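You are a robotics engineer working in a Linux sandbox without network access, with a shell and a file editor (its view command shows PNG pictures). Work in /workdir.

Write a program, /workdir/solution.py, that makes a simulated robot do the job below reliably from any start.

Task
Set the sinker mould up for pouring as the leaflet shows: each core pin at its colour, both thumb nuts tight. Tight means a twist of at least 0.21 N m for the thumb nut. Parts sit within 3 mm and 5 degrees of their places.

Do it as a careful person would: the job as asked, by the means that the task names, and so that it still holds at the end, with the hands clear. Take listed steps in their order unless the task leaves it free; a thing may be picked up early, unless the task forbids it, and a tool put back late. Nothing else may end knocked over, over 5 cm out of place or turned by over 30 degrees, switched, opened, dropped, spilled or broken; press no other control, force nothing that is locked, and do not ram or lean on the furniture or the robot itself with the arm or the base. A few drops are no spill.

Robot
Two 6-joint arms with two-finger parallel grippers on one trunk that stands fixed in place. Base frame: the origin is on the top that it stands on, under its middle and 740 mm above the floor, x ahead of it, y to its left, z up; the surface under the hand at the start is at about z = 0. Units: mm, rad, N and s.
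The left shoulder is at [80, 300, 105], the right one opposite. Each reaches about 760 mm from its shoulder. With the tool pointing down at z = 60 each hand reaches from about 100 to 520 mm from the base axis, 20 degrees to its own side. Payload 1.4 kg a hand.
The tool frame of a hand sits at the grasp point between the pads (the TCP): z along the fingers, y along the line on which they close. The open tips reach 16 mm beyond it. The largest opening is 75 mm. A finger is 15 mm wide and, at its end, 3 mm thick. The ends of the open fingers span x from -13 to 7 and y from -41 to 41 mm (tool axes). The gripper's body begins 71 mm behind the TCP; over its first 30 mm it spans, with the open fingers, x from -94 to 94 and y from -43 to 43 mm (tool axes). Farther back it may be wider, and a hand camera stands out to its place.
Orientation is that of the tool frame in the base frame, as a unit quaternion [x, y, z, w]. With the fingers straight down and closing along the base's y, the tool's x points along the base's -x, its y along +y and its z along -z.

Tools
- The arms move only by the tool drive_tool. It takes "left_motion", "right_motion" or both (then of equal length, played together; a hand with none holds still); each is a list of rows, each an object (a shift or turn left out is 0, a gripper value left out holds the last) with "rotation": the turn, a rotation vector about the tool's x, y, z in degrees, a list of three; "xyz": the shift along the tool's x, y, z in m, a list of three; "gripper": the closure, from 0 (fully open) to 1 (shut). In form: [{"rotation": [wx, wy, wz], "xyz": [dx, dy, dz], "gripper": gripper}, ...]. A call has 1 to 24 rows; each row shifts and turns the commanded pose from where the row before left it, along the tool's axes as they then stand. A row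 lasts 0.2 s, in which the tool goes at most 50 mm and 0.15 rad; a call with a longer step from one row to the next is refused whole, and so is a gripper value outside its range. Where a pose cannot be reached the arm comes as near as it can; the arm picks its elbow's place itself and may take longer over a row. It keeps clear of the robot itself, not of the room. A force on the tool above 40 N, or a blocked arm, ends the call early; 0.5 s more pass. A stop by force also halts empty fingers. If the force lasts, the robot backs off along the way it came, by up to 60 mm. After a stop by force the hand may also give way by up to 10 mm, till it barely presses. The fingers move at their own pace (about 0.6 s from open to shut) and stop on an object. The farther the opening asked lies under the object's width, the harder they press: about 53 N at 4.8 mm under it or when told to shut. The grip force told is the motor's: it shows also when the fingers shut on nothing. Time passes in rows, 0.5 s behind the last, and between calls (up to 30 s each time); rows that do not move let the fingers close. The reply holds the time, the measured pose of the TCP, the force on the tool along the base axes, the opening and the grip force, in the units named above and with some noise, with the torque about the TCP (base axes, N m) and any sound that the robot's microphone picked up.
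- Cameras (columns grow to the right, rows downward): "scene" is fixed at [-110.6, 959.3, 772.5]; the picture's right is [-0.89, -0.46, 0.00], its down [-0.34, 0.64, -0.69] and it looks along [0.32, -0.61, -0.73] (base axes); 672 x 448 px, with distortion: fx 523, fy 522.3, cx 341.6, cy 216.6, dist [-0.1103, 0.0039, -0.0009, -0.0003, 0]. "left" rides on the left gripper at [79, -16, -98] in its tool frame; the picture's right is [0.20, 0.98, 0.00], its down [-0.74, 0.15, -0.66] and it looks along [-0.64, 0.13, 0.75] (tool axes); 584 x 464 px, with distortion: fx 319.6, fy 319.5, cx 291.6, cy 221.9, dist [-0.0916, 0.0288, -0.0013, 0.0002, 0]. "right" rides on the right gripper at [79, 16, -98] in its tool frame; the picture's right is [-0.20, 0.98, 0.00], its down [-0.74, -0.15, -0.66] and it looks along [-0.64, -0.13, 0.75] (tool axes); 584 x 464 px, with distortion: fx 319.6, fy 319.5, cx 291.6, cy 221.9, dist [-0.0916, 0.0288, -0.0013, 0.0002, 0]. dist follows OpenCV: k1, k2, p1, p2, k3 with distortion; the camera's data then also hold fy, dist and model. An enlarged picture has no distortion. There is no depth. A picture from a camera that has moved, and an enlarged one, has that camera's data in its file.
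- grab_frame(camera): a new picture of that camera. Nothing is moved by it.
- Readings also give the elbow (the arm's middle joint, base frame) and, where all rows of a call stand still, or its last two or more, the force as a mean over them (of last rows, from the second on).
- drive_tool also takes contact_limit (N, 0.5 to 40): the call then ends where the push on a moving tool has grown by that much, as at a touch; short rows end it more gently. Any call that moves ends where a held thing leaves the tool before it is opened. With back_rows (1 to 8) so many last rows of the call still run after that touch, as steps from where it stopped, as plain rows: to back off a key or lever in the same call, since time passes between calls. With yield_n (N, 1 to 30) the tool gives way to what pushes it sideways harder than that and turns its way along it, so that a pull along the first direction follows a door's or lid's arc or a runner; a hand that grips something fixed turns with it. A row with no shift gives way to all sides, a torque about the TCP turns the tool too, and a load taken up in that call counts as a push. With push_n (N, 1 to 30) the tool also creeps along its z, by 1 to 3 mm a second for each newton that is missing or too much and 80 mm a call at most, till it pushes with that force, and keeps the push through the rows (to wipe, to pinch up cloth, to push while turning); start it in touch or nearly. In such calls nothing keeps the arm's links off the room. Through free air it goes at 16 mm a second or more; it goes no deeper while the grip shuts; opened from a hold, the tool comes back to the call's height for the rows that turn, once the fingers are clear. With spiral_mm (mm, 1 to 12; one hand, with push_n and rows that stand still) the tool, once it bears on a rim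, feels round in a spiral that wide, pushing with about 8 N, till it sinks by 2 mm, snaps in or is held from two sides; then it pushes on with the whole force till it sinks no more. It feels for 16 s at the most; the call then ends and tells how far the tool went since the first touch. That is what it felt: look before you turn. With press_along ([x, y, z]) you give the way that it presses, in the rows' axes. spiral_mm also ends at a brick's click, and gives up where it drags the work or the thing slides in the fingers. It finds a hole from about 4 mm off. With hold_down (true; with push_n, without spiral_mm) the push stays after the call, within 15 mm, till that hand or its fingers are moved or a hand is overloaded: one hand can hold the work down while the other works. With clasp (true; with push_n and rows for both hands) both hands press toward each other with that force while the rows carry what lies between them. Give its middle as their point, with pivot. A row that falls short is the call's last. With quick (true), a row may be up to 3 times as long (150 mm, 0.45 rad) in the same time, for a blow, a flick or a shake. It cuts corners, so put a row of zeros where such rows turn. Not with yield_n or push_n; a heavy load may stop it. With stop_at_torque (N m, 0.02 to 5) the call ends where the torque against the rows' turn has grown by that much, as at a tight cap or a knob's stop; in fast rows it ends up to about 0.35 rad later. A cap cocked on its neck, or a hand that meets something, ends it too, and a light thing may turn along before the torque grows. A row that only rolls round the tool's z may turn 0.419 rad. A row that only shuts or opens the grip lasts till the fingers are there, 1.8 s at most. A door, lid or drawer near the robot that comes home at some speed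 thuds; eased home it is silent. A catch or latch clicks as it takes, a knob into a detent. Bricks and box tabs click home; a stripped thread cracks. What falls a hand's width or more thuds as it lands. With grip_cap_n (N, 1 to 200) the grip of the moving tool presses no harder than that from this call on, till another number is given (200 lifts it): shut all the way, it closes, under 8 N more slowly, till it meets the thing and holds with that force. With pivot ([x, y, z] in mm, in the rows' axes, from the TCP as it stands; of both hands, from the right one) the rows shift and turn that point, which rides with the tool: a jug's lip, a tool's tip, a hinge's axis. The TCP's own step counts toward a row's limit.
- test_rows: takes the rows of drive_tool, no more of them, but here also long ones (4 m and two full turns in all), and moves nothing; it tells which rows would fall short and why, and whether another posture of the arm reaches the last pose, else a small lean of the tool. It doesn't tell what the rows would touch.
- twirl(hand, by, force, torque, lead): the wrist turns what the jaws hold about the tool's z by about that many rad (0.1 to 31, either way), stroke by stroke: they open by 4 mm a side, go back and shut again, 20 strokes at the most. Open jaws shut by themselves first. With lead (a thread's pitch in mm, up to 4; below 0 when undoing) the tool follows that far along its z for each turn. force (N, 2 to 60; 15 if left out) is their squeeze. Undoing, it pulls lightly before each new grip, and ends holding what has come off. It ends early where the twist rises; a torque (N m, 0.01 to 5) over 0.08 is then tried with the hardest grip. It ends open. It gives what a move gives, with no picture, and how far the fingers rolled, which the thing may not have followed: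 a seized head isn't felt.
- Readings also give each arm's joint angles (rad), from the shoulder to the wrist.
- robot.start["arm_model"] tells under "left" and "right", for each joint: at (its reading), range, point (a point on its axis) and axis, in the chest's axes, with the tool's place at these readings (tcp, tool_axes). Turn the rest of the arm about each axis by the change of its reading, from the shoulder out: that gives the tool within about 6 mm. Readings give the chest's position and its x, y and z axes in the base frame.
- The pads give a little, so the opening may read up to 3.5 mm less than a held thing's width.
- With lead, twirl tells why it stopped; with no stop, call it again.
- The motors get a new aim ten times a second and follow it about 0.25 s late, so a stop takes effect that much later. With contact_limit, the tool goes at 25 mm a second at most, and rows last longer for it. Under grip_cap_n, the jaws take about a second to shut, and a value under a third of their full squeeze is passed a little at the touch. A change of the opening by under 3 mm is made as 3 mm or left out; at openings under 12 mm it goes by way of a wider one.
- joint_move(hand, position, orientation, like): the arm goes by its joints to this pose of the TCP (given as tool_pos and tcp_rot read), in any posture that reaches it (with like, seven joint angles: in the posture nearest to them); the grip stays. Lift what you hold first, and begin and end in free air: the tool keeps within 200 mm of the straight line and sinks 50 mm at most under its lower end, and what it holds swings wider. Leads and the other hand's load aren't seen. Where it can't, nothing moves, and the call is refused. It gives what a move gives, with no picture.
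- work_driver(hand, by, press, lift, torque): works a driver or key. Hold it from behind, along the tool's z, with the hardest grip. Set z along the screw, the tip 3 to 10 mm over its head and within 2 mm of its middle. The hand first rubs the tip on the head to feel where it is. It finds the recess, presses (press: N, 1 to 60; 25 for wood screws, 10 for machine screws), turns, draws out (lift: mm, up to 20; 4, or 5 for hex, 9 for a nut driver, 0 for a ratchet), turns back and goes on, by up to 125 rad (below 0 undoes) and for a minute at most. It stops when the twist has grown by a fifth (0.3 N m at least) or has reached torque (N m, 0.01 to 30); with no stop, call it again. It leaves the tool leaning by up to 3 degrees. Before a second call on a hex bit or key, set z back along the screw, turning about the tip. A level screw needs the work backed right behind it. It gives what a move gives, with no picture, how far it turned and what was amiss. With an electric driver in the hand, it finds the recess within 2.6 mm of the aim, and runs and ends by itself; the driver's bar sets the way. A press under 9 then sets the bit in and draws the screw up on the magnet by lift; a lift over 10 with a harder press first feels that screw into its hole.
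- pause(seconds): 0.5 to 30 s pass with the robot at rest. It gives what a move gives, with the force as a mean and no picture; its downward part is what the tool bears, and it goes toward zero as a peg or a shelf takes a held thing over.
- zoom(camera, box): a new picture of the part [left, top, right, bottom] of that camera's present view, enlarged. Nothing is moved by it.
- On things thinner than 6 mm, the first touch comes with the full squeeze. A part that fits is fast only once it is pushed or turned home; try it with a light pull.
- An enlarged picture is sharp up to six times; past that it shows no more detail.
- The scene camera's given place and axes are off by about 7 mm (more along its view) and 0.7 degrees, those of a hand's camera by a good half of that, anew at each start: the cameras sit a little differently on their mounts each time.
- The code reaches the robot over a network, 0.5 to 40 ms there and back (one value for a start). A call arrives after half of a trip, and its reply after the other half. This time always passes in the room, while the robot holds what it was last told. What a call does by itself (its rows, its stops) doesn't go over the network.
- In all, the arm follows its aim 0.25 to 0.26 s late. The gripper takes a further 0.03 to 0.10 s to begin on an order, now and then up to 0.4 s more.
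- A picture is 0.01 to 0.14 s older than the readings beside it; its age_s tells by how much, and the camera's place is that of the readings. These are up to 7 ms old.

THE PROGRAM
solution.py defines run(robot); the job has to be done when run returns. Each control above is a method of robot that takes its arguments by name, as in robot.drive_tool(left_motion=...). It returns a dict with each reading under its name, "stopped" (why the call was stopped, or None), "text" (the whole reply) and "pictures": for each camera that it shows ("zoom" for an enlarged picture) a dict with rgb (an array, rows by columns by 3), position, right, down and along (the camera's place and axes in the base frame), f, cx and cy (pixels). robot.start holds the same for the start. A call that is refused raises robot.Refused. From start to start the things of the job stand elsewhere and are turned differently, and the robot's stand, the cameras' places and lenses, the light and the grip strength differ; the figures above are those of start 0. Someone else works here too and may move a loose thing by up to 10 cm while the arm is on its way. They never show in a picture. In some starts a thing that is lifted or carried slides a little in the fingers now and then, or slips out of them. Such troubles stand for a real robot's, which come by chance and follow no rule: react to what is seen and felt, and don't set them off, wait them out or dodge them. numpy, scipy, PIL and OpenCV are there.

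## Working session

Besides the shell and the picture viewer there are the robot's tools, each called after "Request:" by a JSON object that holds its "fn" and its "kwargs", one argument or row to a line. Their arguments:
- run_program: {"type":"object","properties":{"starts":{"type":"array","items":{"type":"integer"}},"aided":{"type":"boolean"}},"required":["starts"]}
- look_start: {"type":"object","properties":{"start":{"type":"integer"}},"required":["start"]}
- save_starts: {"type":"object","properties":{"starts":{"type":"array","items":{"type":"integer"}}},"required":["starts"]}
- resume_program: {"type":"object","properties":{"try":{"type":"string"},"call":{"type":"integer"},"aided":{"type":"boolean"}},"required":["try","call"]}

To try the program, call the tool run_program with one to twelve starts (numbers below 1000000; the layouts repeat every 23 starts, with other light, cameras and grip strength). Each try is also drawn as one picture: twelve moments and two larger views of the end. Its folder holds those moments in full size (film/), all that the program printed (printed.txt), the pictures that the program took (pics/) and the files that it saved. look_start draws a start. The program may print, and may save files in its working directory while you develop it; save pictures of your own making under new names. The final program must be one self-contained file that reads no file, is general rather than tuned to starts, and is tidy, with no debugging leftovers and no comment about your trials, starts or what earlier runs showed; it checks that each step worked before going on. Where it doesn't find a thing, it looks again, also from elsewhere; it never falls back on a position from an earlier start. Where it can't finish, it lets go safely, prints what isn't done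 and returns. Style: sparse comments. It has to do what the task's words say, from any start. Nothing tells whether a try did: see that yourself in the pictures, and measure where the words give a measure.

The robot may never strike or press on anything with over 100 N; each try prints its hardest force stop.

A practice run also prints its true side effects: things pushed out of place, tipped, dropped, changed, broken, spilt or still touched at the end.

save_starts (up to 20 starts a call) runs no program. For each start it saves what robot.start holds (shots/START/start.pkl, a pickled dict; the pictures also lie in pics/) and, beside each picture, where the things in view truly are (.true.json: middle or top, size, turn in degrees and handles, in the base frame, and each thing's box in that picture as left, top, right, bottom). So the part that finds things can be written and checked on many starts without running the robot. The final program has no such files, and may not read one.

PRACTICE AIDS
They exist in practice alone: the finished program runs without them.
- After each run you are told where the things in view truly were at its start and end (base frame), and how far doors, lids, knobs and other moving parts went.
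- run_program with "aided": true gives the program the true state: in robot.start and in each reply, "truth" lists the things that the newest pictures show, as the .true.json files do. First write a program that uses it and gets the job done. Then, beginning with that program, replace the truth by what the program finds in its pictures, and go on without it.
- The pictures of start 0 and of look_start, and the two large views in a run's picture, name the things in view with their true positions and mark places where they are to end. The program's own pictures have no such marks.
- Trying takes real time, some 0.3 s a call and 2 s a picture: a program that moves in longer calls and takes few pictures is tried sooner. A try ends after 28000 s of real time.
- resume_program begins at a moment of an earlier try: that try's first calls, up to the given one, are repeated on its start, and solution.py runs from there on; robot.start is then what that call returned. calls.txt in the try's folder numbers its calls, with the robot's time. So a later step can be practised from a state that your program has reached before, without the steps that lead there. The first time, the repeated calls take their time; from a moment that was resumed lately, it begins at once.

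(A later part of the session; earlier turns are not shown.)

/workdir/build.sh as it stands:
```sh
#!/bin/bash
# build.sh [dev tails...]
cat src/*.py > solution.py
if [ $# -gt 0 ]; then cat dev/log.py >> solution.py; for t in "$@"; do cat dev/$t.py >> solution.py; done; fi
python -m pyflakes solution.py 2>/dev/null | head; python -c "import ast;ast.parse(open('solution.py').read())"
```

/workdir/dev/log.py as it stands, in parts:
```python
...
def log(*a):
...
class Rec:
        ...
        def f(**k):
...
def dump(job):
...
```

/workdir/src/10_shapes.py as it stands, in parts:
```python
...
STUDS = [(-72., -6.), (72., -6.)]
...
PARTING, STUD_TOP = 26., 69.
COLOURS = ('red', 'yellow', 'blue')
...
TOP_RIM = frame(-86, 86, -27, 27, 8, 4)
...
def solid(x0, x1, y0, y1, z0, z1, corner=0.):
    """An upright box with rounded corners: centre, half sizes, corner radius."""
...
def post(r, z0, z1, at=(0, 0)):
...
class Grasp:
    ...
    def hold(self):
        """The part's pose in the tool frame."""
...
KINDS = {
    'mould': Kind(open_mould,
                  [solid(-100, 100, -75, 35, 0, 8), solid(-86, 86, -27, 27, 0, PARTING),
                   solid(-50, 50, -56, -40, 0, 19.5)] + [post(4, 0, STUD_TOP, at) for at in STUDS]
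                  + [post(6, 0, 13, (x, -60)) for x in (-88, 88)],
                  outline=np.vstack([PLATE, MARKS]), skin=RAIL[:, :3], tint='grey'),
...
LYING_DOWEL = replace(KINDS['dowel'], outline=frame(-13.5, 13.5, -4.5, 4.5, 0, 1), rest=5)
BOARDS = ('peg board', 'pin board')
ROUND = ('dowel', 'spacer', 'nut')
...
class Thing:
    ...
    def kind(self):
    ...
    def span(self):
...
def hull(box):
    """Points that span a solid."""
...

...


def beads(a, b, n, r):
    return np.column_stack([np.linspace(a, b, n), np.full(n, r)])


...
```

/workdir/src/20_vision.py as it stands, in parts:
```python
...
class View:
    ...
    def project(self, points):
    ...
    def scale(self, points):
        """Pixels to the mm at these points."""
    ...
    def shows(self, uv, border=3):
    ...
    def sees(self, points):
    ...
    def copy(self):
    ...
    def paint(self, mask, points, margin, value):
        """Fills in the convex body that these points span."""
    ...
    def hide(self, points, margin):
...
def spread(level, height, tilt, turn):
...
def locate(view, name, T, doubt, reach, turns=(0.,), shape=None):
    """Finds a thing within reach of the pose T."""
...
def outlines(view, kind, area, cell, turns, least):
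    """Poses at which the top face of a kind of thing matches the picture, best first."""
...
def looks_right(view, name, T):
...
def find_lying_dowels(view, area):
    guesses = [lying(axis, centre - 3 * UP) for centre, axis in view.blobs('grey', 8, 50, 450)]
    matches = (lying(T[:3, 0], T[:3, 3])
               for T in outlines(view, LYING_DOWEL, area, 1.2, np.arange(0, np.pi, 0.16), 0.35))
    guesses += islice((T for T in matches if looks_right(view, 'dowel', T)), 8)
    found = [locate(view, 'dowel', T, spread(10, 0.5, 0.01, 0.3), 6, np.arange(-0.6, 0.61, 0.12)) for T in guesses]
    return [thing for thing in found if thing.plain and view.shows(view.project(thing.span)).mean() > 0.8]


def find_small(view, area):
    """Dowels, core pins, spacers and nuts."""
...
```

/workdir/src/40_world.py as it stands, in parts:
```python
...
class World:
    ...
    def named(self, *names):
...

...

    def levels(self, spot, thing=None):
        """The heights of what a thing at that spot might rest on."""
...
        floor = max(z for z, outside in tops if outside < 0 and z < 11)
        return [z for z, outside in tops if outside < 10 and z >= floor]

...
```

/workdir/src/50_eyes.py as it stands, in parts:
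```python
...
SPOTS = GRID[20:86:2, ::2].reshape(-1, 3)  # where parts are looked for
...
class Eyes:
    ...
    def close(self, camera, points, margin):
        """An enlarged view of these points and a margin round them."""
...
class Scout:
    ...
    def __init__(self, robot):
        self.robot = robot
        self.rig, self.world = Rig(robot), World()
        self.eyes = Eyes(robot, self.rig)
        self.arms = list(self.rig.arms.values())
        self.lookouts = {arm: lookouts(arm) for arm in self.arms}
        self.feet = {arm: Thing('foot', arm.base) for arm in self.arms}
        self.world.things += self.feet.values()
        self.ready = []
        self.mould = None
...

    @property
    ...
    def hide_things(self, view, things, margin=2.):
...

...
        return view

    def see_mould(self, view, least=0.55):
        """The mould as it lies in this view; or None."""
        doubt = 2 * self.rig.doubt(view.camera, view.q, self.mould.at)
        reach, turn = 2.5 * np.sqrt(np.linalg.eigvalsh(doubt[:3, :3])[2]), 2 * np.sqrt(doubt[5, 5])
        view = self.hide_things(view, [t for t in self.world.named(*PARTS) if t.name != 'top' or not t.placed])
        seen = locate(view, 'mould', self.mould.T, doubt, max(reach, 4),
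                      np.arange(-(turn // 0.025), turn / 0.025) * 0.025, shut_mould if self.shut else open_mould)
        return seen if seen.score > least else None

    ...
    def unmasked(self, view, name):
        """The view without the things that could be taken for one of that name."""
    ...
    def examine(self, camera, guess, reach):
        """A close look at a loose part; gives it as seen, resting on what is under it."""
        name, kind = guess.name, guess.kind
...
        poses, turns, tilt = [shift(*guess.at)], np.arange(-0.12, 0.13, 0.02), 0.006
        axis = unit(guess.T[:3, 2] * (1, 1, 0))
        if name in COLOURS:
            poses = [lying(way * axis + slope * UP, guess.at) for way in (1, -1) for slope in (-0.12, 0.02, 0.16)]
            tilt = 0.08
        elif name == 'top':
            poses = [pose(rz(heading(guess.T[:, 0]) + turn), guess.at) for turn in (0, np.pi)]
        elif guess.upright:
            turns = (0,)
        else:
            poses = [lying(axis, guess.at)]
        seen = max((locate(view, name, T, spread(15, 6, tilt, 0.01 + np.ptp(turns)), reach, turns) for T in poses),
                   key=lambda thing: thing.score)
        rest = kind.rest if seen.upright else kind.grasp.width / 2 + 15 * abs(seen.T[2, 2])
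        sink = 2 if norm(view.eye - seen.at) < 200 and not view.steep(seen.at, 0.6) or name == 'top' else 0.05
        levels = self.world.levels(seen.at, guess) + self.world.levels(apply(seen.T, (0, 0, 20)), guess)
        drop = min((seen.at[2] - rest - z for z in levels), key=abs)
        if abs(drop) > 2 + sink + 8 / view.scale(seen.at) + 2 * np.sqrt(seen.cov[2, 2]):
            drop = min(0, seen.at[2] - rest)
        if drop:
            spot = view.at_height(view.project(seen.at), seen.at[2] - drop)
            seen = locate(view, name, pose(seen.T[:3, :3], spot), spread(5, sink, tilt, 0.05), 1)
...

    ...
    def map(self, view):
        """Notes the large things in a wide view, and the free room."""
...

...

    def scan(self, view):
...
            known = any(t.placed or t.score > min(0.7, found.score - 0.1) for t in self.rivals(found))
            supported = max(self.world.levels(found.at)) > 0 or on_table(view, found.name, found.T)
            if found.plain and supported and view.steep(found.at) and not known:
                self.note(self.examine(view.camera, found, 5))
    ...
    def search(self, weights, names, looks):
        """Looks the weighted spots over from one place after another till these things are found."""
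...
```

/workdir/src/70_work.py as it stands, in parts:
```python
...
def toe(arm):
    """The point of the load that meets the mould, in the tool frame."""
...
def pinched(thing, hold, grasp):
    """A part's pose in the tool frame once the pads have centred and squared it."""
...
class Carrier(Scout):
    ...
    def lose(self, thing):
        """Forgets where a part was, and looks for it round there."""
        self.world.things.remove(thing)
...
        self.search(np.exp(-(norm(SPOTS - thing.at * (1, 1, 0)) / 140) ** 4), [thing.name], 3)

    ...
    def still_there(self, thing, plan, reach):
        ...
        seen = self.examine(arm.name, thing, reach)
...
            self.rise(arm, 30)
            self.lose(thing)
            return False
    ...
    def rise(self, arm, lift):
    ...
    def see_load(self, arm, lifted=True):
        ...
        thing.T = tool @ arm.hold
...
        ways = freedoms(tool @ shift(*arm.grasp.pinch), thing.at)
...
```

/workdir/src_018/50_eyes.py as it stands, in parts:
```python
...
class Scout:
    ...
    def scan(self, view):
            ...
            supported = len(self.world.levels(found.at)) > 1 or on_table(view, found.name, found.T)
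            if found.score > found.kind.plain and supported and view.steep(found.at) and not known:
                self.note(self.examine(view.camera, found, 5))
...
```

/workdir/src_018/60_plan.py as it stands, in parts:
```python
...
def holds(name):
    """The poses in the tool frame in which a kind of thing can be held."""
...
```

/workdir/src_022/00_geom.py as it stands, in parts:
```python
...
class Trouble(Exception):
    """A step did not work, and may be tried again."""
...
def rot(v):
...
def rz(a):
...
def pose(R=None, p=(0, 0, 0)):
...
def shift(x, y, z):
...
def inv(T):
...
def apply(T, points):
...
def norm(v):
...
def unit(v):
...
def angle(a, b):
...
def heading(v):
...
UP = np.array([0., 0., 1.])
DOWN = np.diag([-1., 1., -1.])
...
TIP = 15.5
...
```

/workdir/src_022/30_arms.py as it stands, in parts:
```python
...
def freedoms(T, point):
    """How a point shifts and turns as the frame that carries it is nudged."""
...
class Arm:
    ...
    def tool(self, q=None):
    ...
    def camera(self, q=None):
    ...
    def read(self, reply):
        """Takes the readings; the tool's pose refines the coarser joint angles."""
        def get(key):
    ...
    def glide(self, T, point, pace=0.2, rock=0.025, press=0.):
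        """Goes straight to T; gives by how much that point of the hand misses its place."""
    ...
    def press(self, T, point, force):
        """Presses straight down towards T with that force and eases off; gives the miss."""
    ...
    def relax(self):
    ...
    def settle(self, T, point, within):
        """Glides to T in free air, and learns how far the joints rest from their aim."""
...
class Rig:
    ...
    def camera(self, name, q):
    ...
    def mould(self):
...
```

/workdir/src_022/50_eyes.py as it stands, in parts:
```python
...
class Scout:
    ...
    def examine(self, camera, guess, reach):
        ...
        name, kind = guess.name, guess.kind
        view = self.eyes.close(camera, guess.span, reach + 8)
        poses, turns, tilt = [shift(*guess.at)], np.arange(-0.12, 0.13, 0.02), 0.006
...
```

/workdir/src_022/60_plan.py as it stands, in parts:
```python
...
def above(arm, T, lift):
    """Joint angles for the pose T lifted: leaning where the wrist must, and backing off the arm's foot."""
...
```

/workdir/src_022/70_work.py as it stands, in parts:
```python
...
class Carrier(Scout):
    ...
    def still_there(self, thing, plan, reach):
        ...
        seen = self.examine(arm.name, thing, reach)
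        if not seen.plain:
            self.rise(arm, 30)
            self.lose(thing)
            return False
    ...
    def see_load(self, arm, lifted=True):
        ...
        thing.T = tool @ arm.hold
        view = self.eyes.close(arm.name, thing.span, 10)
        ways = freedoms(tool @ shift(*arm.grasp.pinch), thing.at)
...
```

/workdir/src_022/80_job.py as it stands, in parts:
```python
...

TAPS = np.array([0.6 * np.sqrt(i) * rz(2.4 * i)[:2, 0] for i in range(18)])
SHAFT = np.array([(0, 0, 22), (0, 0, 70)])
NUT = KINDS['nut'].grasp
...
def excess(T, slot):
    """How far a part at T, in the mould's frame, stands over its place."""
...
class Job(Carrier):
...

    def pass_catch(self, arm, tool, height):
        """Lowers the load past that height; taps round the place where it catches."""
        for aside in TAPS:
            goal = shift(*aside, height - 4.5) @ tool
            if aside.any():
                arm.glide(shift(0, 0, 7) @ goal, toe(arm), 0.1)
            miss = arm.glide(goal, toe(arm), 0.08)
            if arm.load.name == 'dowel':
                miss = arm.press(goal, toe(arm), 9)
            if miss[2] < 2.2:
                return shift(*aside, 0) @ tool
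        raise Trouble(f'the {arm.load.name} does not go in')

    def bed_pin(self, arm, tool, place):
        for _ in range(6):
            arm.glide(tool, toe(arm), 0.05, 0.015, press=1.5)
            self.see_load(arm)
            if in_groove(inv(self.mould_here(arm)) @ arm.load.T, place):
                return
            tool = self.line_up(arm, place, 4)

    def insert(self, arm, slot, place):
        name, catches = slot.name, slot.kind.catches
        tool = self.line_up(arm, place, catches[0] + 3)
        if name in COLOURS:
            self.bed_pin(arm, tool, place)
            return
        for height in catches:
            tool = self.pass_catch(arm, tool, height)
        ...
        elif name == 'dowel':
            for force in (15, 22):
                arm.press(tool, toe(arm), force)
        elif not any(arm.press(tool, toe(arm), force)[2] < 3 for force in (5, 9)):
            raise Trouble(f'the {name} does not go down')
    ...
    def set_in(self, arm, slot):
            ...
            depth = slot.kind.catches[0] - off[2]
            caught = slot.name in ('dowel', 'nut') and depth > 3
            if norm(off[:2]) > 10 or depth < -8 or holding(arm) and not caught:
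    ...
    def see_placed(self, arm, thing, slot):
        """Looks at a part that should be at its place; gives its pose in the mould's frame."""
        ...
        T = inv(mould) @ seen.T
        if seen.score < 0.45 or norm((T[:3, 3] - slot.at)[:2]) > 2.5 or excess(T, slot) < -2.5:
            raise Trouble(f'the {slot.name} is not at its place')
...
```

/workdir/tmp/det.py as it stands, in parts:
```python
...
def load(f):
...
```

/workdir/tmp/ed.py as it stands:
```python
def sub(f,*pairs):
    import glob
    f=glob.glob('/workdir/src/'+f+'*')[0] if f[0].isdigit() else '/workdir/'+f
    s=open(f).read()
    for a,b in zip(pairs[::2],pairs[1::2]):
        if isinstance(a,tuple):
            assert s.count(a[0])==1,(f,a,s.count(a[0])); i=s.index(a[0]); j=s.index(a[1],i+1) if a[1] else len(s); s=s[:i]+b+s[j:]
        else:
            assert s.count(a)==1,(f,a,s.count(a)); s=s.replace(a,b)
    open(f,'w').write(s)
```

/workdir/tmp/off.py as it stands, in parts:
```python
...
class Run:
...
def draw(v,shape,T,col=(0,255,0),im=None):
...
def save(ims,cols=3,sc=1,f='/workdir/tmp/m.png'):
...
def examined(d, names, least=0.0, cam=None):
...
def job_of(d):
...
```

```bash
cd /workdir && cat > tmp/e.py <<'EOF'
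from ed import sub
sub('40', ('        tops = [(0., -1.)]','        floor = '), '''        tops = [(0., -1.)] + [(t.at[2] + box[2] + box[5], beside(apply(inv(t.T), spot), box))
                              for t, box in self.fixtures(thing)]
''',
'    def levels(self', '''    def fixtures(self, but=None):
        """The solids of the large things."""
        return [(t, box) for t in self.named('mould', 'top', *BOARDS) if t is not but for box in t.kind.solids]

    def levels(self''')
sub('10','def beads(a','''def beside(points, box):
    """How far points lie outside a solid, seen from above."""
    return (abs(points - box[:3]) - box[3:6])[..., :2].max(-1)


def beads(a''')
sub('50', '    def see_mould(self', '''    def view_of(self, camera, thing, margin):
        """An enlarged view of a thing, that knows what may stand in front of it."""
        view = self.eyes.close(camera, thing.span, margin)
        view.screens = [(inv(t.T), box[:3] - box[3:6] - 1, box[:3] + box[3:6] + 1)
                        for t, box in self.world.fixtures(thing) if beside(apply(inv(t.T), thing.span), box).min() > 1]
        return view

    def see_mould(self''',
"view = self.eyes.close(camera, guess.span, reach + 8)", "view = self.view_of(camera, guess, reach + 8)",
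('    def scan(self','            known = '), '''    def fallen(self, view):
        """Parts that lie on the block or on its top half."""
        level = PARTING + 16 * self.shut
        view = self.hide_things(view, [thing for thing in self.world.named(*ROUND, *COLOURS) if thing.placed])
        for at in STUDS:
            view.hide(apply(self.mould.T, hull(post(4, level, STUD_TOP, at))), 1)
        view.T = shift(0, 0, -level) @ view.T
        found = [replace(thing, T=shift(0, 0, level) @ thing.T)
                 for thing in find_small(view, apply(self.mould.T, TOP_RIM[:, :3] * (1, 0.5, 0)))]
        return [thing for thing in found if thing.score > 0.55 and max(self.world.levels(thing.at)) > level - 1]

    def scan(self, view):
        finds = find_small(self.unmasked(view, ''), SPOTS) + (self.fallen(view) if self.spilt else [])
        for found in sorted(finds, key=lambda t: -t.score):
''',
"        self.mould = None\n", "        self.mould = None\n        self.spilt = False  # whether a part has been let fall\n")
sub('70', "view = self.eyes.close(arm.name, thing.span, 10)", "view = self.view_of(arm.name, thing, 10)",
"""        if not seen.plain:
            self.rise(arm, 30)
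""", """        if not (seen.plain or thing.score > 0.6 and seen.score > 0.36 and norm(seen.at - thing.at) < 4):
            self.world.shunned.append(plan.pick)
            self.rise(arm, 30)
""",
"        self.world.things.remove(thing)\n", "        self.world.things.remove(thing)\n        self.spilt |= thing.span[:, 2].max() > 30 and norm(thing.at - self.mould.at) < 200\n")
EOF
cd tmp && python e.py && cd .. && cat > tmp/t.py <<'EOF'
exec(open('/workdir/tmp/off.py').read())
for d,P,lo,hi in (('runs/022_start43',(305,411,31.),205,330),('runs/022_start31',(347,-40,31.),222,330)):
    r=Run(d); j=job_of(d); P=np.array(P); hit=[];false=[];t0=time.time();k=0
    for t in j.world.things:
        if t.name in COLOURS or t.name=='dowel' and norm(t.at-P)<30: t.placed=False
    for n in sorted(r.pics):
        if n<lo or n>hi or 'zoom' not in r.files[n]: continue
        v=r.view(n); k+=1
        F=j.fallen(v)
        good=[(round(float(f.score),2),f.name,bool(f.upright)) for f in F if norm(f.at-P)<12]
        if v.sees(P[None])[0]: hit.append((n,max(good,default=0)))
        false+=[(n,f.name,apply(inv(j.mould.T),f.at).round().tolist(),round(float(f.score),2)) for f in F if norm(f.at-P)>=12]
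    print(d,k,(time.time()-t0)/k,hit,'\n FALSE',len(false),sorted(false,key=lambda f:-f[3])[:12])
EOF
python tmp/t.py
```

```text
runs/022_start43 89 0.7952102757571788 [(207, (0.82, 'dowel', False)), (213, 0), (214, 0), (215, 0), (220, 0), (228, 0), (236, 0), (259, (0.63, 'dowel', False)), (260, (0.7, 'dowel', False)), (262, (0.65, 'dowel', False)), (263, (0.67, 'dowel', False)), (282, 0), (298, 0)] 
 FALSE 0 []
runs/022_start31 62 0.8327877521514893 [(224, 0), (234, (0.76, 'dowel', False)), (238, 0), (244, 0), (267, 0), (271, 0), (275, 0), (277, 0), (285, 0), (286, 0)] 
 FALSE 0 []
```

```bash
cd /workdir && cat > tmp/t.py <<'EOF'
exec(open('/workdir/tmp/off.py').read())
ims=[]
for d,n0,ns in (('runs/022_start43',207,(213,214,215,220,228,236)),('runs/022_start31',234,(238,244,267,271,277,285))):
    r=Run(d); j=job_of(d)
    for t in j.world.things:
        if t.name in COLOURS or t.name=='dowel': t.placed=False
    T=max(j.fallen(r.view(n0)),key=lambda t:t.score).T
    for n in ns:
        v=r.view(n); s=locate(v,'dowel',T,spread(10,.5,.01,.3),4,np.arange(-.24,.25,.12))
        w=v.copy(); w.T=shift(0,0,-26)@w.T
        O=outlines(w,LYING_DOWEL,apply(j.mould.T, TOP_RIM[:, :3] * (1, 0.5, 0)),1.2,np.arange(0,np.pi,.16),.2)
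        rank=[i for i,o in enumerate(O) if norm((o[:3,3]-T[:3,3])[:2])<6]
        print(n,v.camera,round(s.score,2),looks_right(v,'dowel',s.T),'rank',rank,len(O),len(outlines(w,LYING_DOWEL,apply(j.mould.T, TOP_RIM[:, :3] * (1, 0.5, 0)),1.2,np.arange(0,np.pi,.16),.35)),v.scale(s.at).round(1))
        uv=v.project(s.at); h=int(35*v.scale(s.at))
        im=cv2.resize(cv2.getRectSubPix(v.rgb,(2*h,2*h),tuple(map(float,uv))),(230,230)); cv2.putText(im,f'{n}',(5,20),0,0.6,(255,255,0),2); ims.append(im)
save(ims,6)
EOF
python tmp/t.py
```

```text
213 left 0.55 True rank [17] 49 13 1.8
214 left 0.72 True rank [7] 14 4 5.0
215 left 0.58 True rank [14] 45 15 1.8
220 scene 0.47 True rank [2] 55 9 1.8
228 left 0.71 True rank [2] 64 15 1.8
236 left 0.62 True rank [21] 60 12 1.7
238 left 0.85 True rank [4] 11 1 8.9
244 left 0.43 True rank [0] 34 7 1.6
267 left 0.48 True rank [0] 42 9 1.7
271 left 0.44 True rank [0] 47 5 1.8
277 left 0.45 True rank [0] 33 4 1.7
285 left 0.51 True rank [0] 51 11 2.2
```

View /workdir/tmp/m.png

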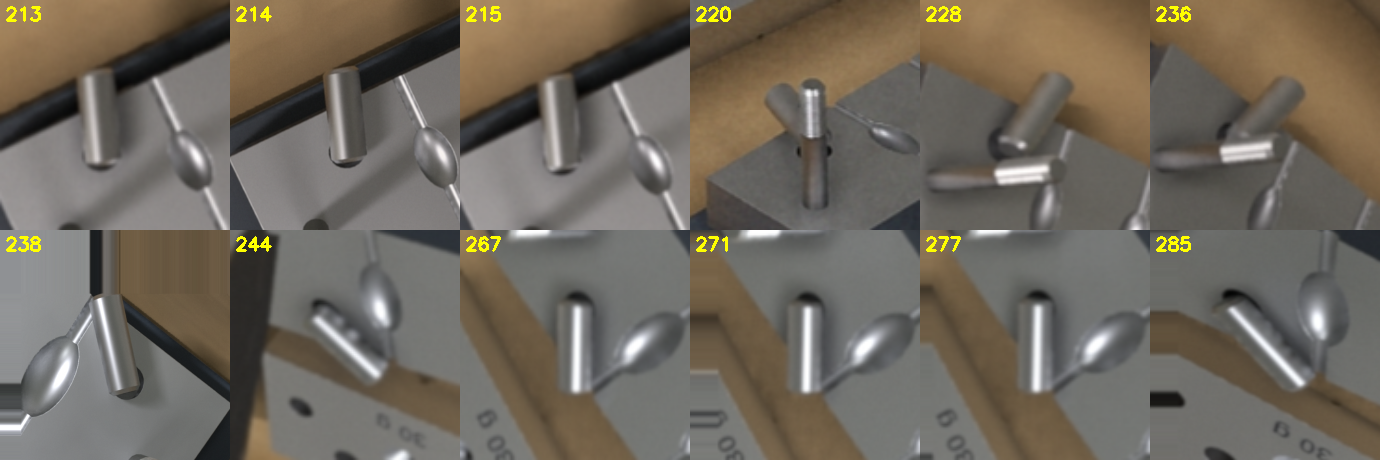

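```bash
cd /workdir && cat > tmp/e.py <<'EOF'
from ed import sub
sub('20', "np.arange(0, np.pi, 0.16), 0.35))", "np.arange(0, np.pi, 0.16), 0.28))",
"looks_right(view, 'dowel', T)), 8)", "looks_right(view, 'dowel', T)), 12)",
"if thing.plain and view.shows(view.project(thing.span))", "if view.shows(view.project(thing.span))")
sub('50', "if thing.score > 0.55 and max(self.world.levels(thing.at))", "if max(self.world.levels(thing.at))",
"if found.plain and supported", "if found.score > found.kind.plain and supported")
sub('80', "TAPS = np.array([0.6 * np.sqrt(i) * rz(2.4 * i)[:2, 0] for i in range(18)])\n",
"""# Steps along and across the camera's view, which is least sure of depth.
TAPS = sorted(1.2 * np.array(list(product(range(3, -4, -1), (-1, 0, 1), [0]))), key=lambda p: norm(p * (1, 1.8, 1)))
""",
('    def pass_catch','    def bed_pin'), '''    def pass_catch(self, arm, tool, height):
        """Lowers the load past that height; taps round the place where it catches."""
        for i, tap in enumerate(TAPS):
            aside = shift(*rz(heading(arm.camera()[:3, 2])) @ tap)
            goal = shift(0, 0, height - 5.5) @ aside @ tool
            if i:
                arm.glide(shift(0, 0, 9) @ goal, toe(arm), 0.1)
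                arm.settle(shift(0, 0, 9) @ goal, toe(arm), 0.6)
            miss = arm.glide(goal, toe(arm), 0.08)[2]
            if arm.load.name == 'dowel':
                passed = arm.press(goal, toe(arm), 9 + i / 3)[2] < miss - 0.5
            else:
                passed = miss < 2
            if passed:
                return aside @ tool
        raise Trouble(f'the {arm.load.name} does not go in')

    def press_in(self, arm, slot, tool):
        """Presses a dowel into its hole, and sees that it has not just slid in the fingers."""
        for force in (15, 22):
            arm.press(tool, toe(arm), force)
        arm.relax()
        T = self.see_placed(arm, arm.load, slot)
        arm.hold = inv(arm.tool()) @ arm.load.T
        if excess(T, slot) > 6:
            raise Trouble('the dowel does not go in')

''',
"""            for force in (15, 22):
                arm.press(tool, toe(arm), force)
        elif not any""", """            self.press_in(arm, slot, tool)
        elif not any""",
"caught = slot.name in ('dowel', 'nut') and depth > 3", "caught = depth > {'dowel': 10, 'nut': 4}.get(slot.name, np.inf)",
"        if seen.score < 0.45 or norm((T", "        least = 0.62 if slot.name == 'dowel' else 0.48\n        if seen.score < least or norm((T")
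EOF
cd tmp && python e.py && cd .. && python - <<'EOF'
import glob,re,collections,numpy as np
S=collections.defaultdict(list)
for d in glob.glob('runs/02[12]_start*'):
    for l in open(d+'/log.txt'):
        if '=====' in l: k=l.split("'")[1]
        m=re.search(r'glide z \S+ miss \[(.*?)\] \(0.08',l)
        if m: S[k].append(float(m[1].split()[2]))
for k,v in S.items(): print(k,len(v),np.percentile(v,[0,10,50,90]).round(2), sorted(v)[-12:])
EOF
cat > tmp/t.py <<'EOF'
exec(open('/workdir/tmp/off.py').read())
# screens: hold estimate in 31, lying dowel in 42
r=Run('runs/022_start31'); j=job_of('runs/022_start31')
for n in (192,):
    v=r.view(n); a=r.rig.arms['left']; tool=a.tool()
    g=replace(KINDS['dowel'].grasp,tilt=np.radians(10))
    th=Thing('dowel',shift(346.7,-90.6,22)); hold=pinched(th,inv(tool)@th.T,g); th.T=tool@hold
    ways = freedoms(tool @ shift(*g.pinch), th.at); play=(3, 1, 0.5, 0.008, 0.01, 0.012)
    j.eyes.close=lambda *a:v
    for k in range(2):
        s=locate(v,'dowel',th.T,(ways * play) @ (ways * play).T,4); print(hold[:3,3],(inv(tool)@s.T)[:3,3],s.score)
        j.view_of('left',th,10)
for d,ns in (('runs/022_start42',(186,200)),('runs/022_start31',(180,187))):
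  j=job_of(d)
  j.world.things=[t for t in j.world.things if t.name!='top']
  for r,n,name,g,s,sc in examined(d,['dowel']):
    if n in ns:
        v=r.view(n); j.eyes.close=lambda *a:v
        t=j.examine('left',Thing('dowel',g),20); print(n,g[:3,3],s[:3,3],sc,'->',t.at,t.score)
EOF
python tmp/t.py
```

```text
dowel 50 [0.78 1.35 2.17 2.67] [2.51, 2.6, 2.6, 2.61, 2.62, 2.62, 2.65, 2.82, 2.99, 3.05, 3.12, 3.25]
top 75 [-1.07 -0.42  0.11  0.84] [0.72, 0.74, 0.74, 0.83, 0.84, 0.86, 0.89, 0.96, 1.15, 1.37, 1.42, 1.96]
spacer 76 [-1.05 -0.54  0.06  0.55] [0.46, 0.47, 0.47, 0.53, 0.56, 0.6, 0.78, 0.78, 0.83, 0.86, 0.87, 1.22]
nut 38 [-1.55 -0.74 -0.05  0.38] [0.13, 0.17, 0.17, 0.21, 0.26, 0.26, 0.28, 0.37, 0.41, 0.5, 0.56, 0.62]
[ 2.54 -0.   20.35] [ 0.37  0.95 20.59] 0.46041435140291886
[ 2.54 -0.   20.35] [ 0.78  0.37 20.26] 0.37213600234945987
186 [428.4 334.6   5.1] [426.3 319.6  22.5] 0.33 -> [432.71 335.87   6.75] 0.7898347782593143
200 [429.7 333.    5.1] [432.9 335.8   6.6] 0.58 -> [433.07 335.76   6.49] 0.7764910281559816
180 [350.2 -93.1  14. ] [345.8 -90.5  22. ] 0.59 -> [345.83 -90.47  22.  ] 0.6483161517502308
187 [345.8 -90.5  22. ] [346.7 -90.6  22. ] 0.67 -> [346.67 -90.59  22.  ] 0.762898106749989
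```

```bash
cd /workdir && cat > tmp/t.py <<'EOF'
exec(open('/workdir/tmp/off.py').read())
ims=[]
for d,n,p,z in (('runs/022_start31',192,(0.18,1.05,20.71),(-0.157,-0.012,-0.987)),('runs/022_start31',201,(-0.15,0.61,20.95),(-0.149,-0.005,-0.989)),('runs/022_start43',156,(0.65,0.7,18.36),(0,0,-1))):
    r=Run(d); j=job_of(d)
    v=r.view(n); a=r.rig.arms['left']; tool=a.tool()
    hold=pose(rot(np.cross(-UP,unit(np.array(z,float))))@DOWN,p)
    th=Thing('dowel',tool@hold); j.eyes.close=lambda *a:v; j.view_of('left',th,10)
    ways = freedoms(tool @ shift(0,0,10.5), th.at)
    im=draw(v,KINDS['dowel'].shape,th.T,(255,0,0))
    for play in ((3, 1, 0.5, 0.008, 0.01, 0.012),(1.5, 0.3, 4, 0.008, 0.1, 0.012),(4,1,4,.05,.1,.01)):
        s=locate(v,'dowel',th.T,(ways * play) @ (ways * play).T,4); H=inv(tool)@s.T; print(n,H[:3,3],H[:3,2].round(3),s.score)
    ims.append(draw(v,KINDS['dowel'].shape,s.T,im=im)[60:400,150:430])
save(ims,3,1.8)
EOF
python tmp/t.py
```

```text
192 [ 0.08  1.01 20.79] [-0.15 -0.02 -0.99] 0.3865627258676119
192 [-2.14  0.81 23.03] [-0.12 -0.   -0.99] 0.4656431745479844
192 [ 8.98  2.1  16.9 ] [-0.18  0.03 -0.98] 0.4484769557171613
201 [-0.04  0.63 20.88] [-0.15 -0.   -0.99] 0.3691814534400817
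201 [ 2.37  0.28 18.46] [-0.19 -0.   -0.98] 0.509909083651101
201 [ 2.9   0.24 17.7 ] [-0.18  0.   -0.98] 0.5193068040466337
156 [ 0.8   0.66 18.1 ] [-0. -0. -1.] 0.5534343497256003
156 [ 1.49  0.55 16.98] [ 0.01 -0.   -1.  ] 0.5808204177289856
156 [ 1.65  0.51 16.73] [ 0.01 -0.   -1.  ] 0.5829498283837775
```

View /workdir/tmp/m.png

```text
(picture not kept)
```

```bash
cd /workdir && cat > tmp/e.py <<'EOF'
from ed import sub
sub('10', "@cache\ndef hand_balls", '''def fingertips(width):
    return [solid(-20, 7, *sorted(side * np.array([0.5, 5]) + side * width / 2), -30, TIP) for side in (-1, 1)]


@cache
def hand_balls''')
sub('50', ('    def view_of','    def see_mould'), '''    def view_of(self, camera, thing, margin):
        """An enlarged view of a thing, that knows what may stand in front of it."""
        view, arm = self.eyes.close(camera, thing.span, margin), self.rig.arms.get(camera)
        boxes = [(t.T, box) for t, box in self.world.fixtures(thing)
                 if beside(apply(inv(t.T), thing.span), box).min() > 1]
        if arm and arm.load and thing.name in ROUND:
            view.paint(view.open, thing.span, 3, 1)
            boxes += [(arm.tool(), box) for box in fingertips(arm.width)]
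        view.screens = [(inv(T), box[:3] - box[3:6] - 1, box[:3] + box[3:6] + 1) for T, box in boxes]
        return view

''')
sub('80', "view = self.eyes.close(arm.name, Thing(slot.name, expected).span, 14)", "view = self.view_of(arm.name, Thing(slot.name, expected), 14)")
EOF
cd tmp && python e.py && cd .. && cat > tmp/t.py <<'EOF'
exec(open('/workdir/tmp/off.py').read())
out=[]
for d in sorted(glob.glob('runs/02[12]_start*')):
    r=None; last=None
    for l in open(d+'/log.txt'):
        m=re.search(r'plan (\w+)\[',l)
        if m: name=m[1]; last=None
        m=re.match(r'\[(\d+) .*load (\S+) w (\S+) \[(.*?)\] \[(.*?)\]',l)
        if m: last=m
        m=re.search(r'glide z \S+ miss \[(.*?)\] \(0.08',l)
        if m and last and name in ROUND:
            if r is None: r=Run(d); j=job_of(d); j.world.things=[j.mould]; j.rig=r.rig
            miss=np.array(m[1].split(),float); n=int(last[1])
            v=r.view(n); a=r.rig.arms[v.camera]; tool=a.tool()
            hold=pose(rot(np.cross(-UP,unit(np.array(last[5].split(','),float))))@DOWN,np.array(last[4].split(),float))
            z=unit(np.array(last[5].split(','),float)); hold[:3,:3]=rot(unit(np.cross(-UP,z)+1e-9)*angle(-UP,z))@DOWN
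            th=Thing(name,tool@hold); j.eyes.close=lambda *a:v; a.load=th; j.view_of(v.camera,th,10); a.load=None
            ways = freedoms(tool @ shift(*KINDS[name].grasp.pinch), th.at); row=[]
            for play in ((3, 1, 0.5, 0.008, 0.01, 0.012),(2, .5, 1.5, 0.008, 0.015, 0.012),(1.5, 0.3, 4, 0.008, 0.1, 0.012)):
                s=locate(v,name,th.T,(ways * play) @ (ways * play).T,4); row+=[*(inv(tool)@s.T-hold)[:3,3],s.score]
            out.append((name,d,[*(tool[:3,:3].T@(miss*(1,1,0)))[:2],miss[2],*row]))
            last=None
pickle.dump(out,open('tmp/holds.pkl','wb'))
for name in ROUND:
    A=np.array([o[2] for o in out if o[0]==name]); print(name,len(A),'miss',A[:,:3].mean(0),A[:,:3].std(0))
    for k in range(3):
        B=A[:,3+4*k:7+4*k]; print('  mean',B.mean(0),'sd',B.std(0),'min score',B[:,3].min().round(2),'contact resid sd',(A[:,2]-B[:,2]).std().round(2),(A[:,2]-B[:,2]).mean().round(2),'x resid',(A[:,0]+B[:,0]).mean().round(2),(A[:,0]+B[:,0]).std().round(2))
for o in out:
    if o[0]=='dowel' and o[1][-2:] in('31','43','t6'): print(o[1],np.array(o[2]))
EOF
python tmp/t.py
```

```text
dowel 45 miss [-0.26  0.1   2.1 ] [0.44 0.35 0.55]
  mean [ 0.12  0.   -0.19  0.87] sd [0.14 0.03 0.21 0.05] min score 0.7 contact resid sd 0.5 2.29 x resid -0.13 0.44
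  mean [ 0.32 -0.04 -0.47  0.88] sd [0.49 0.07 0.62 0.04] min score 0.76 contact resid sd 0.56 2.57 x resid 0.06 0.6
  mean [ 0.34 -0.04 -0.51  0.88] sd [0.51 0.07 0.66 0.04] min score 0.76 contact resid sd 0.58 2.61 x resid 0.09 0.61
spacer 38 miss [-0.    0.05  0.06] [0.34 0.34 0.38]
  mean [ 0.01 -0.   -0.02  0.87] sd [0.04 0.01 0.05 0.04] min score 0.75 contact resid sd 0.38 0.08 x resid 0.01 0.34
  mean [ 0.02 -0.   -0.03  0.87] sd [0.05 0.01 0.07 0.04] min score 0.74 contact resid sd 0.38 0.09 x resid 0.02 0.35
  mean [ 0.02 -0.   -0.03  0.87] sd [0.05 0.01 0.07 0.04] min score 0.74 contact resid sd 0.38 0.09 x resid 0.02 0.35
nut 38 miss [-0.24  0.07 -0.14] [0.36 0.39 0.46]
  mean [ 0.07  0.   -0.08  0.77] sd [0.14 0.04 0.16 0.04] min score 0.68 contact resid sd 0.48 -0.06 x resid -0.16 0.41
  mean [ 0.05  0.01 -0.05  0.76] sd [0.21 0.05 0.26 0.04] min score 0.68 contact resid sd 0.5 -0.09 x resid -0.19 0.48
  mean [ 0.04  0.01 -0.05  0.76] sd [0.25 0.05 0.3  0.04] min score 0.67 contact resid sd 0.52 -0.09 x resid -0.19 0.51
runs/021_start6 [ 0.82 -0.13  2.65  0.18  0.03 -0.29  0.81  0.72 -0.1  -1.2   0.84  0.78 -0.12 -1.3   0.84]
runs/021_start6 [ 0.19 -0.01  1.7  -0.01 -0.   -0.    0.9  -0.04  0.    0.06  0.89 -0.01 -0.    0.    0.9 ]
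runs/022_start31 [-0.41  0.56  2.6   0.05  0.   -0.09  0.91  0.1  -0.01 -0.17  0.91  0.13 -0.02 -0.21  0.91]
runs/022_start31 [-0.66 -0.07  0.78  0.49  0.01 -0.49  0.7   2.93 -0.37 -3.16  0.9   2.95 -0.35 -3.12  0.91]
runs/022_start43 [-0.59  0.43  1.75 -0.05  0.03  0.14  0.76 -0.14  0.04  0.27  0.76 -0.18  0.04  0.35  0.76]
runs/022_start43 [ 0.05 -1.03  2.29  0.5  -0.1  -0.86  0.85  1.03 -0.19 -1.68  0.9   1.11 -0.2  -1.82  0.9 ]
```

```bash
cd /workdir && cat > tmp/e.py <<'EOF'
from ed import sub
sub('70', "            if norm(seen.at - thing.at) > 0.7 or slid.score > seen.score + 0.08:\n",
"""            handicap = -0.03 if thing.name in ROUND else 0.08
            if norm(seen.at - thing.at) > 0.7 or slid.score > seen.score + handicap:
""")
EOF
cd tmp && python e.py && cd ..; grep -l "left the tool" runs/*/log.txt; grep -h "SOUND" runs/02*/log.txt | cut -c1-160 | head; python - <<'EOF'
import glob,re,numpy as np
for d in sorted(glob.glob('runs/0[12][1278]_start*/log.txt')):
    last=None
    for l in open(d):
        m=re.search(r'plan (\w+)\[',l)
        if m: name=m[1]; last=None
        m=re.match(r'\[(\d+) .*load (\S+) w (\S+) \[(.*?)\] \[(.*?)\]',l)
        if m:
            p=np.array(m[4].split(),float); z=np.array(m[5].split(','),float)
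            if last is not None and (np.linalg.norm(p-last[0])>2 or np.linalg.norm(z-last[1])>.07): print(d[5:-8],m[1],name,(p-last[0]).round(1),(z-last[1]).round(2),m[2])
            last=p,z
EOF
```

```text
runs/015_start17/log.txt
runs/017_start17/log.txt
runs/018_start10/log.txt
runs/021_start13/log.txt
runs/021_start14/log.txt
runs/021_start2/log.txt
runs/021_start3/log.txt
runs/021_start6/log.txt
runs/021_start7/log.txt
runs/021_start9/log.txt
[431 579s] SOUND ['heard: thud']
017_start17 242 red [-1.1  0.3  2.3] [0.   0.   0.03] 0.48
017_start17 586 nut [ 0.4 -0.1  5.6] [0.05 0.   0.  ] 0.74
017_start5 307 top [0.1 0.  5.1] [ 0.01 -0.    0.  ] 0.81
018_start8 303 red [-1.2  0.4  1.9] [-0.   -0.    0.02] 0.91
021_start3 158 dowel [ 1.4 -0.3 -2.4] [ 0.02  0.   -0.01] 0.86
022_start31 550 red [-1.6  0.3  2.5] [0.   0.01 0.05] 0.85
022_start31 670 top [-1.8  0.2 -2. ] [ 0.02  0.02 -0.  ] 0.40
022_start31 734 top [-2.   0.1  0.3] [ 0.06 -0.    0.  ] 0.46
022_start31 918 top [-2.5  0.2 -1.2] [ 0.02  0.03 -0.01] 0.42
022_start31 1026 top [-2.7  0.2  0.4] [ 0.06 -0.01  0.  ] 0.42
022_start40 235 yellow [-3.   0.6  5.4] [-0.    0.01  0.05] 0.69
022_start40 265 yellow [-0.7 -2.   1.2] [ 0.   -0.01  0.  ] 0.82
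```

```bash
cd /workdir && for f in $(grep -l "left the tool" runs/*/log.txt); do echo "## $f $(wc -l < $f)"; grep -n -B2 -A2 "left the tool" $f | cut -c1-150 | head -6; done
```

```text
## runs/015_start17/log.txt 323
297-[370 702s]   glide z 19.51 miss [-0.19 -0.17 -0.  ] (0.1,)  F [0.6, 0.9, -0.3]
298-[373 705s] load 0.62 w 29.10 [-0.47  0.14 11.4 ] [-0.001, -0.002, -1.0]
299:[375 709s] STOPPED drive_tool stopped in row 6 (left hand): the held thing left the tool; the commanded pose is now the measured one
300:[375 709s] TROUBLE in go stopped in row 6 (left hand): the held thing left the tool; the commanded pose is now the measured one
301-[375 709s] Traceback (most recent call last):
302-  File "solution.py", line 1846, in run
## runs/017_start17/log.txt 609
371-[513 1004s] see_mould left 0.67 [ 0.33 -0.43 -0.    0.25 -0.47 -0.  ]
372-[514 1004s] placed nut 0.65 [-0.12  0.69 -0.09 -0.33 -0.2   0.  ]
373:[520 1024s] STOPPED drive_tool stopped in row 10 (left hand): the held thing left the tool; the commanded pose is now the measured one
374:[520 1024s] MISHAP stopped in row 10 (left hand): the held thing left the tool; the commanded pose is now the measured one
375-[526 1032s] ===== nut
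376-[526 1032s] plan nut[276.2 331.6  59.7] z[-0. -0.  1.] s0.74 [-72.   -6.   59.5] left 0.38 slack 0 z [ 0.  0. -1.] q [ 0.03 -0.13  2.16  1.09  1.5
## runs/018_start10/log.txt 700
526-[740 1506s] see_mould right 0.45 [ 0.61 -0.09  0.44 -0.22 -0.15 -0.  ]
527-[741 1506s] placed nut 0.77 [-0.21  0.94  0.47 -0.24  0.13  0.  ]
528:[746 1529s] STOPPED drive_tool stopped in row 12 (right hand): the held thing left the tool; the commanded pose is now the measured one
529-[749 1533s] stroke False 34 q6 -1.86 1.37 1.86 off [ 14.64 -14.33  -2.19] twists [0.02, 0.13, -0.07, 0.05, 0.01, 0.0]
530-[750 1533s] see_mould right 0.34 [ 1.06 -0.63  0.31 -0.15 -0.2  -0.05]
## runs/021_start13/log.txt 536
512-[986 1442s]   wr 0.35 158.77 [0.4, -6.2, 0.5] -3.61
513-[987 1443s]   wr 0.36 157.50 [-0.4, -6.0, 0.6] -3.56
514:[988 1445s] STOPPED drive_tool stopped in row 3 (left hand): the held thing left the tool; the commanded pose is now the measured one
515:[988 1445s] TROUBLE in wring stopped in row 3 (left hand): the held thing left the tool; the commanded pose is now the measured one
516-[988 1445s] Traceback (most recent call last):
517-  File "solution.py", line 2359, in run
## runs/021_start14/log.txt 616
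592-[1149 1623s]   wr 0.14 78.89 [-3.3, 0.6, 0.0] -2.28
593-[1150 1624s]   wr 0.21 77.98 [-4.3, 2.7, -0.4] -2.63
594:[1151 1625s] STOPPED drive_tool stopped in row 3 (left hand): the held thing left the tool; the commanded pose is now the measured one
595:[1151 1625s] TROUBLE in wring stopped in row 3 (left hand): the held thing left the tool; the commanded pose is now the measured one
596-[1151 1625s] Traceback (most recent call last):
597-  File "solution.py", line 2359, in run
## runs/021_start2/log.txt 655
631-[1300 1893s]   wr 0.42 157.78 [0.9, -5.9, -0.1] -4.05
632-[1301 1894s]   wr 0.35 156.33 [-0.1, -5.4, 0.7] -4.07
633:[1302 1895s] STOPPED drive_tool stopped in row 3 (left hand): the held thing left the tool; the commanded pose is now the measured one
634:[1302 1895s] TROUBLE in wring stopped in row 3 (left hand): the held thing left the tool; the commanded pose is now the measured one
635-[1302 1895s] Traceback (most recent call last):
636-  File "solution.py", line 2359, in run
## runs/021_start3/log.txt 1096
1072-[1876 2449s]   wr 0.13 76.38 [-4.7, 2.3, 0.1] -2.45
1073-[1877 2450s]   wr 0.18 75.53 [-6.3, 4.2, 0.6] -2.76
1074:[1878 2451s] STOPPED drive_tool stopped in row 3 (left hand): the held thing left the tool; the commanded pose is now the measured one
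1075:[1878 2451s] TROUBLE in wring stopped in row 3 (left hand): the held thing left the tool; the commanded pose is now the measured one
1076-[1878 2451s] Traceback (most recent call last):
1077-  File "solution.py", line 2359, in run
## runs/021_start6/log.txt 598
574-[1052 1513s]   wr 0.39 138.97 [-1.8, -9.0, 1.8] -5.15
575-[1053 1514s]   wr 0.39 137.61 [-0.8, -8.7, 1.4] -5.16
576:[1054 1515s] STOPPED drive_tool stopped in row 3 (left hand): the held thing left the tool; the commanded pose is now the measured one
577:[1054 1515s] TROUBLE in wring stopped in row 3 (left hand): the held thing left the tool; the commanded pose is now the measured one
578-[1054 1515s] Traceback (most recent call last):
579-  File "solution.py", line 2359, in run
## runs/021_start7/log.txt 622
598-[1123 1647s]   wr 0.44 159.21 [1.3, -4.8, -0.1] -3.91
599-[1124 1648s]   wr 0.36 158.19 [0.7, -4.9, -0.1] -4.17
600:[1125 1650s] STOPPED drive_tool stopped in row 3 (left hand): the held thing left the tool; the commanded pose is now the measured one
601:[1125 1650s] TROUBLE in wring stopped in row 3 (left hand): the held thing left the tool; the commanded pose is now the measured one
602-[1125 1650s] Traceback (most recent call last):
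603-  File "solution.py", line 2359, in run
## runs/021_start9/log.txt 686
662-[1354 1860s]   wr 0.09 76.41 [-4.6, 0.0, -0.3] -2.07
663-[1355 1861s]   wr 0.14 75.70 [-2.7, -1.2, 2.1] -2.67
664:[1356 1863s] STOPPED drive_tool stopped in row 3 (left hand): the held thing left the tool; the commanded pose is now the measured one
665:[1356 1863s] TROUBLE in wring stopped in row 3 (left hand): the held thing left the tool; the commanded pose is now the measured one
666-[1356 1863s] Traceback (most recent call last):
667-  File "solution.py", line 2359, in run
```

```bash
cd /workdir && python - <<'EOF'
import pickle
keys=[tuple(pickle.load(open(f'runs/022_start{s}/log.pkl','rb'))['start']['left_tool_pos']) for s in (25,31,43)]
print(keys)
open('dev/fault.py','w').write(f'''
# misaims the first part of each round kind, to exercise the tapping
CLEAN = {[list(map(float,k)) for k in keys]}
DONE_FAULTS = set()
def faulty(s): return all(norm(np.array(s.robot.start['left_tool_pos']) - k) > .6 for k in CLEAN)
_lu = Job.line_up
def lu(s, arm, place, height):
    tool = _lu(s, arm, place, height); name = arm.load.name
    if faulty(s) and name not in COLOURS and (name not in DONE_FAULTS or name == 'dowel' and 'd2' not in DONE_FAULTS):
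        if name in DONE_FAULTS: DONE_FAULTS.add('d2')
        DONE_FAULTS.add(name)
        rng = np.random.default_rng(STATE['n'])
        e = unit(apply(arm.tool(), toe(arm)) - arm.camera()[:3, 3]) * rng.choice([-3, 3]) + np.r_[rng.normal(0, .7, 2), 0]
        log('FAULT aim', name, e); tool = shift(*e) @ tool
        arm.settle(shift(0, 0, height + 2) @ tool, toe(arm), 0.6)
    return tool
Job.line_up = lu
''')
EOF
./build.sh fault
```

```text
[(397.1, 296.4, 116.7), (396.9, 296.8, 116.9), (396.8, 296.8, 117.3)]
```

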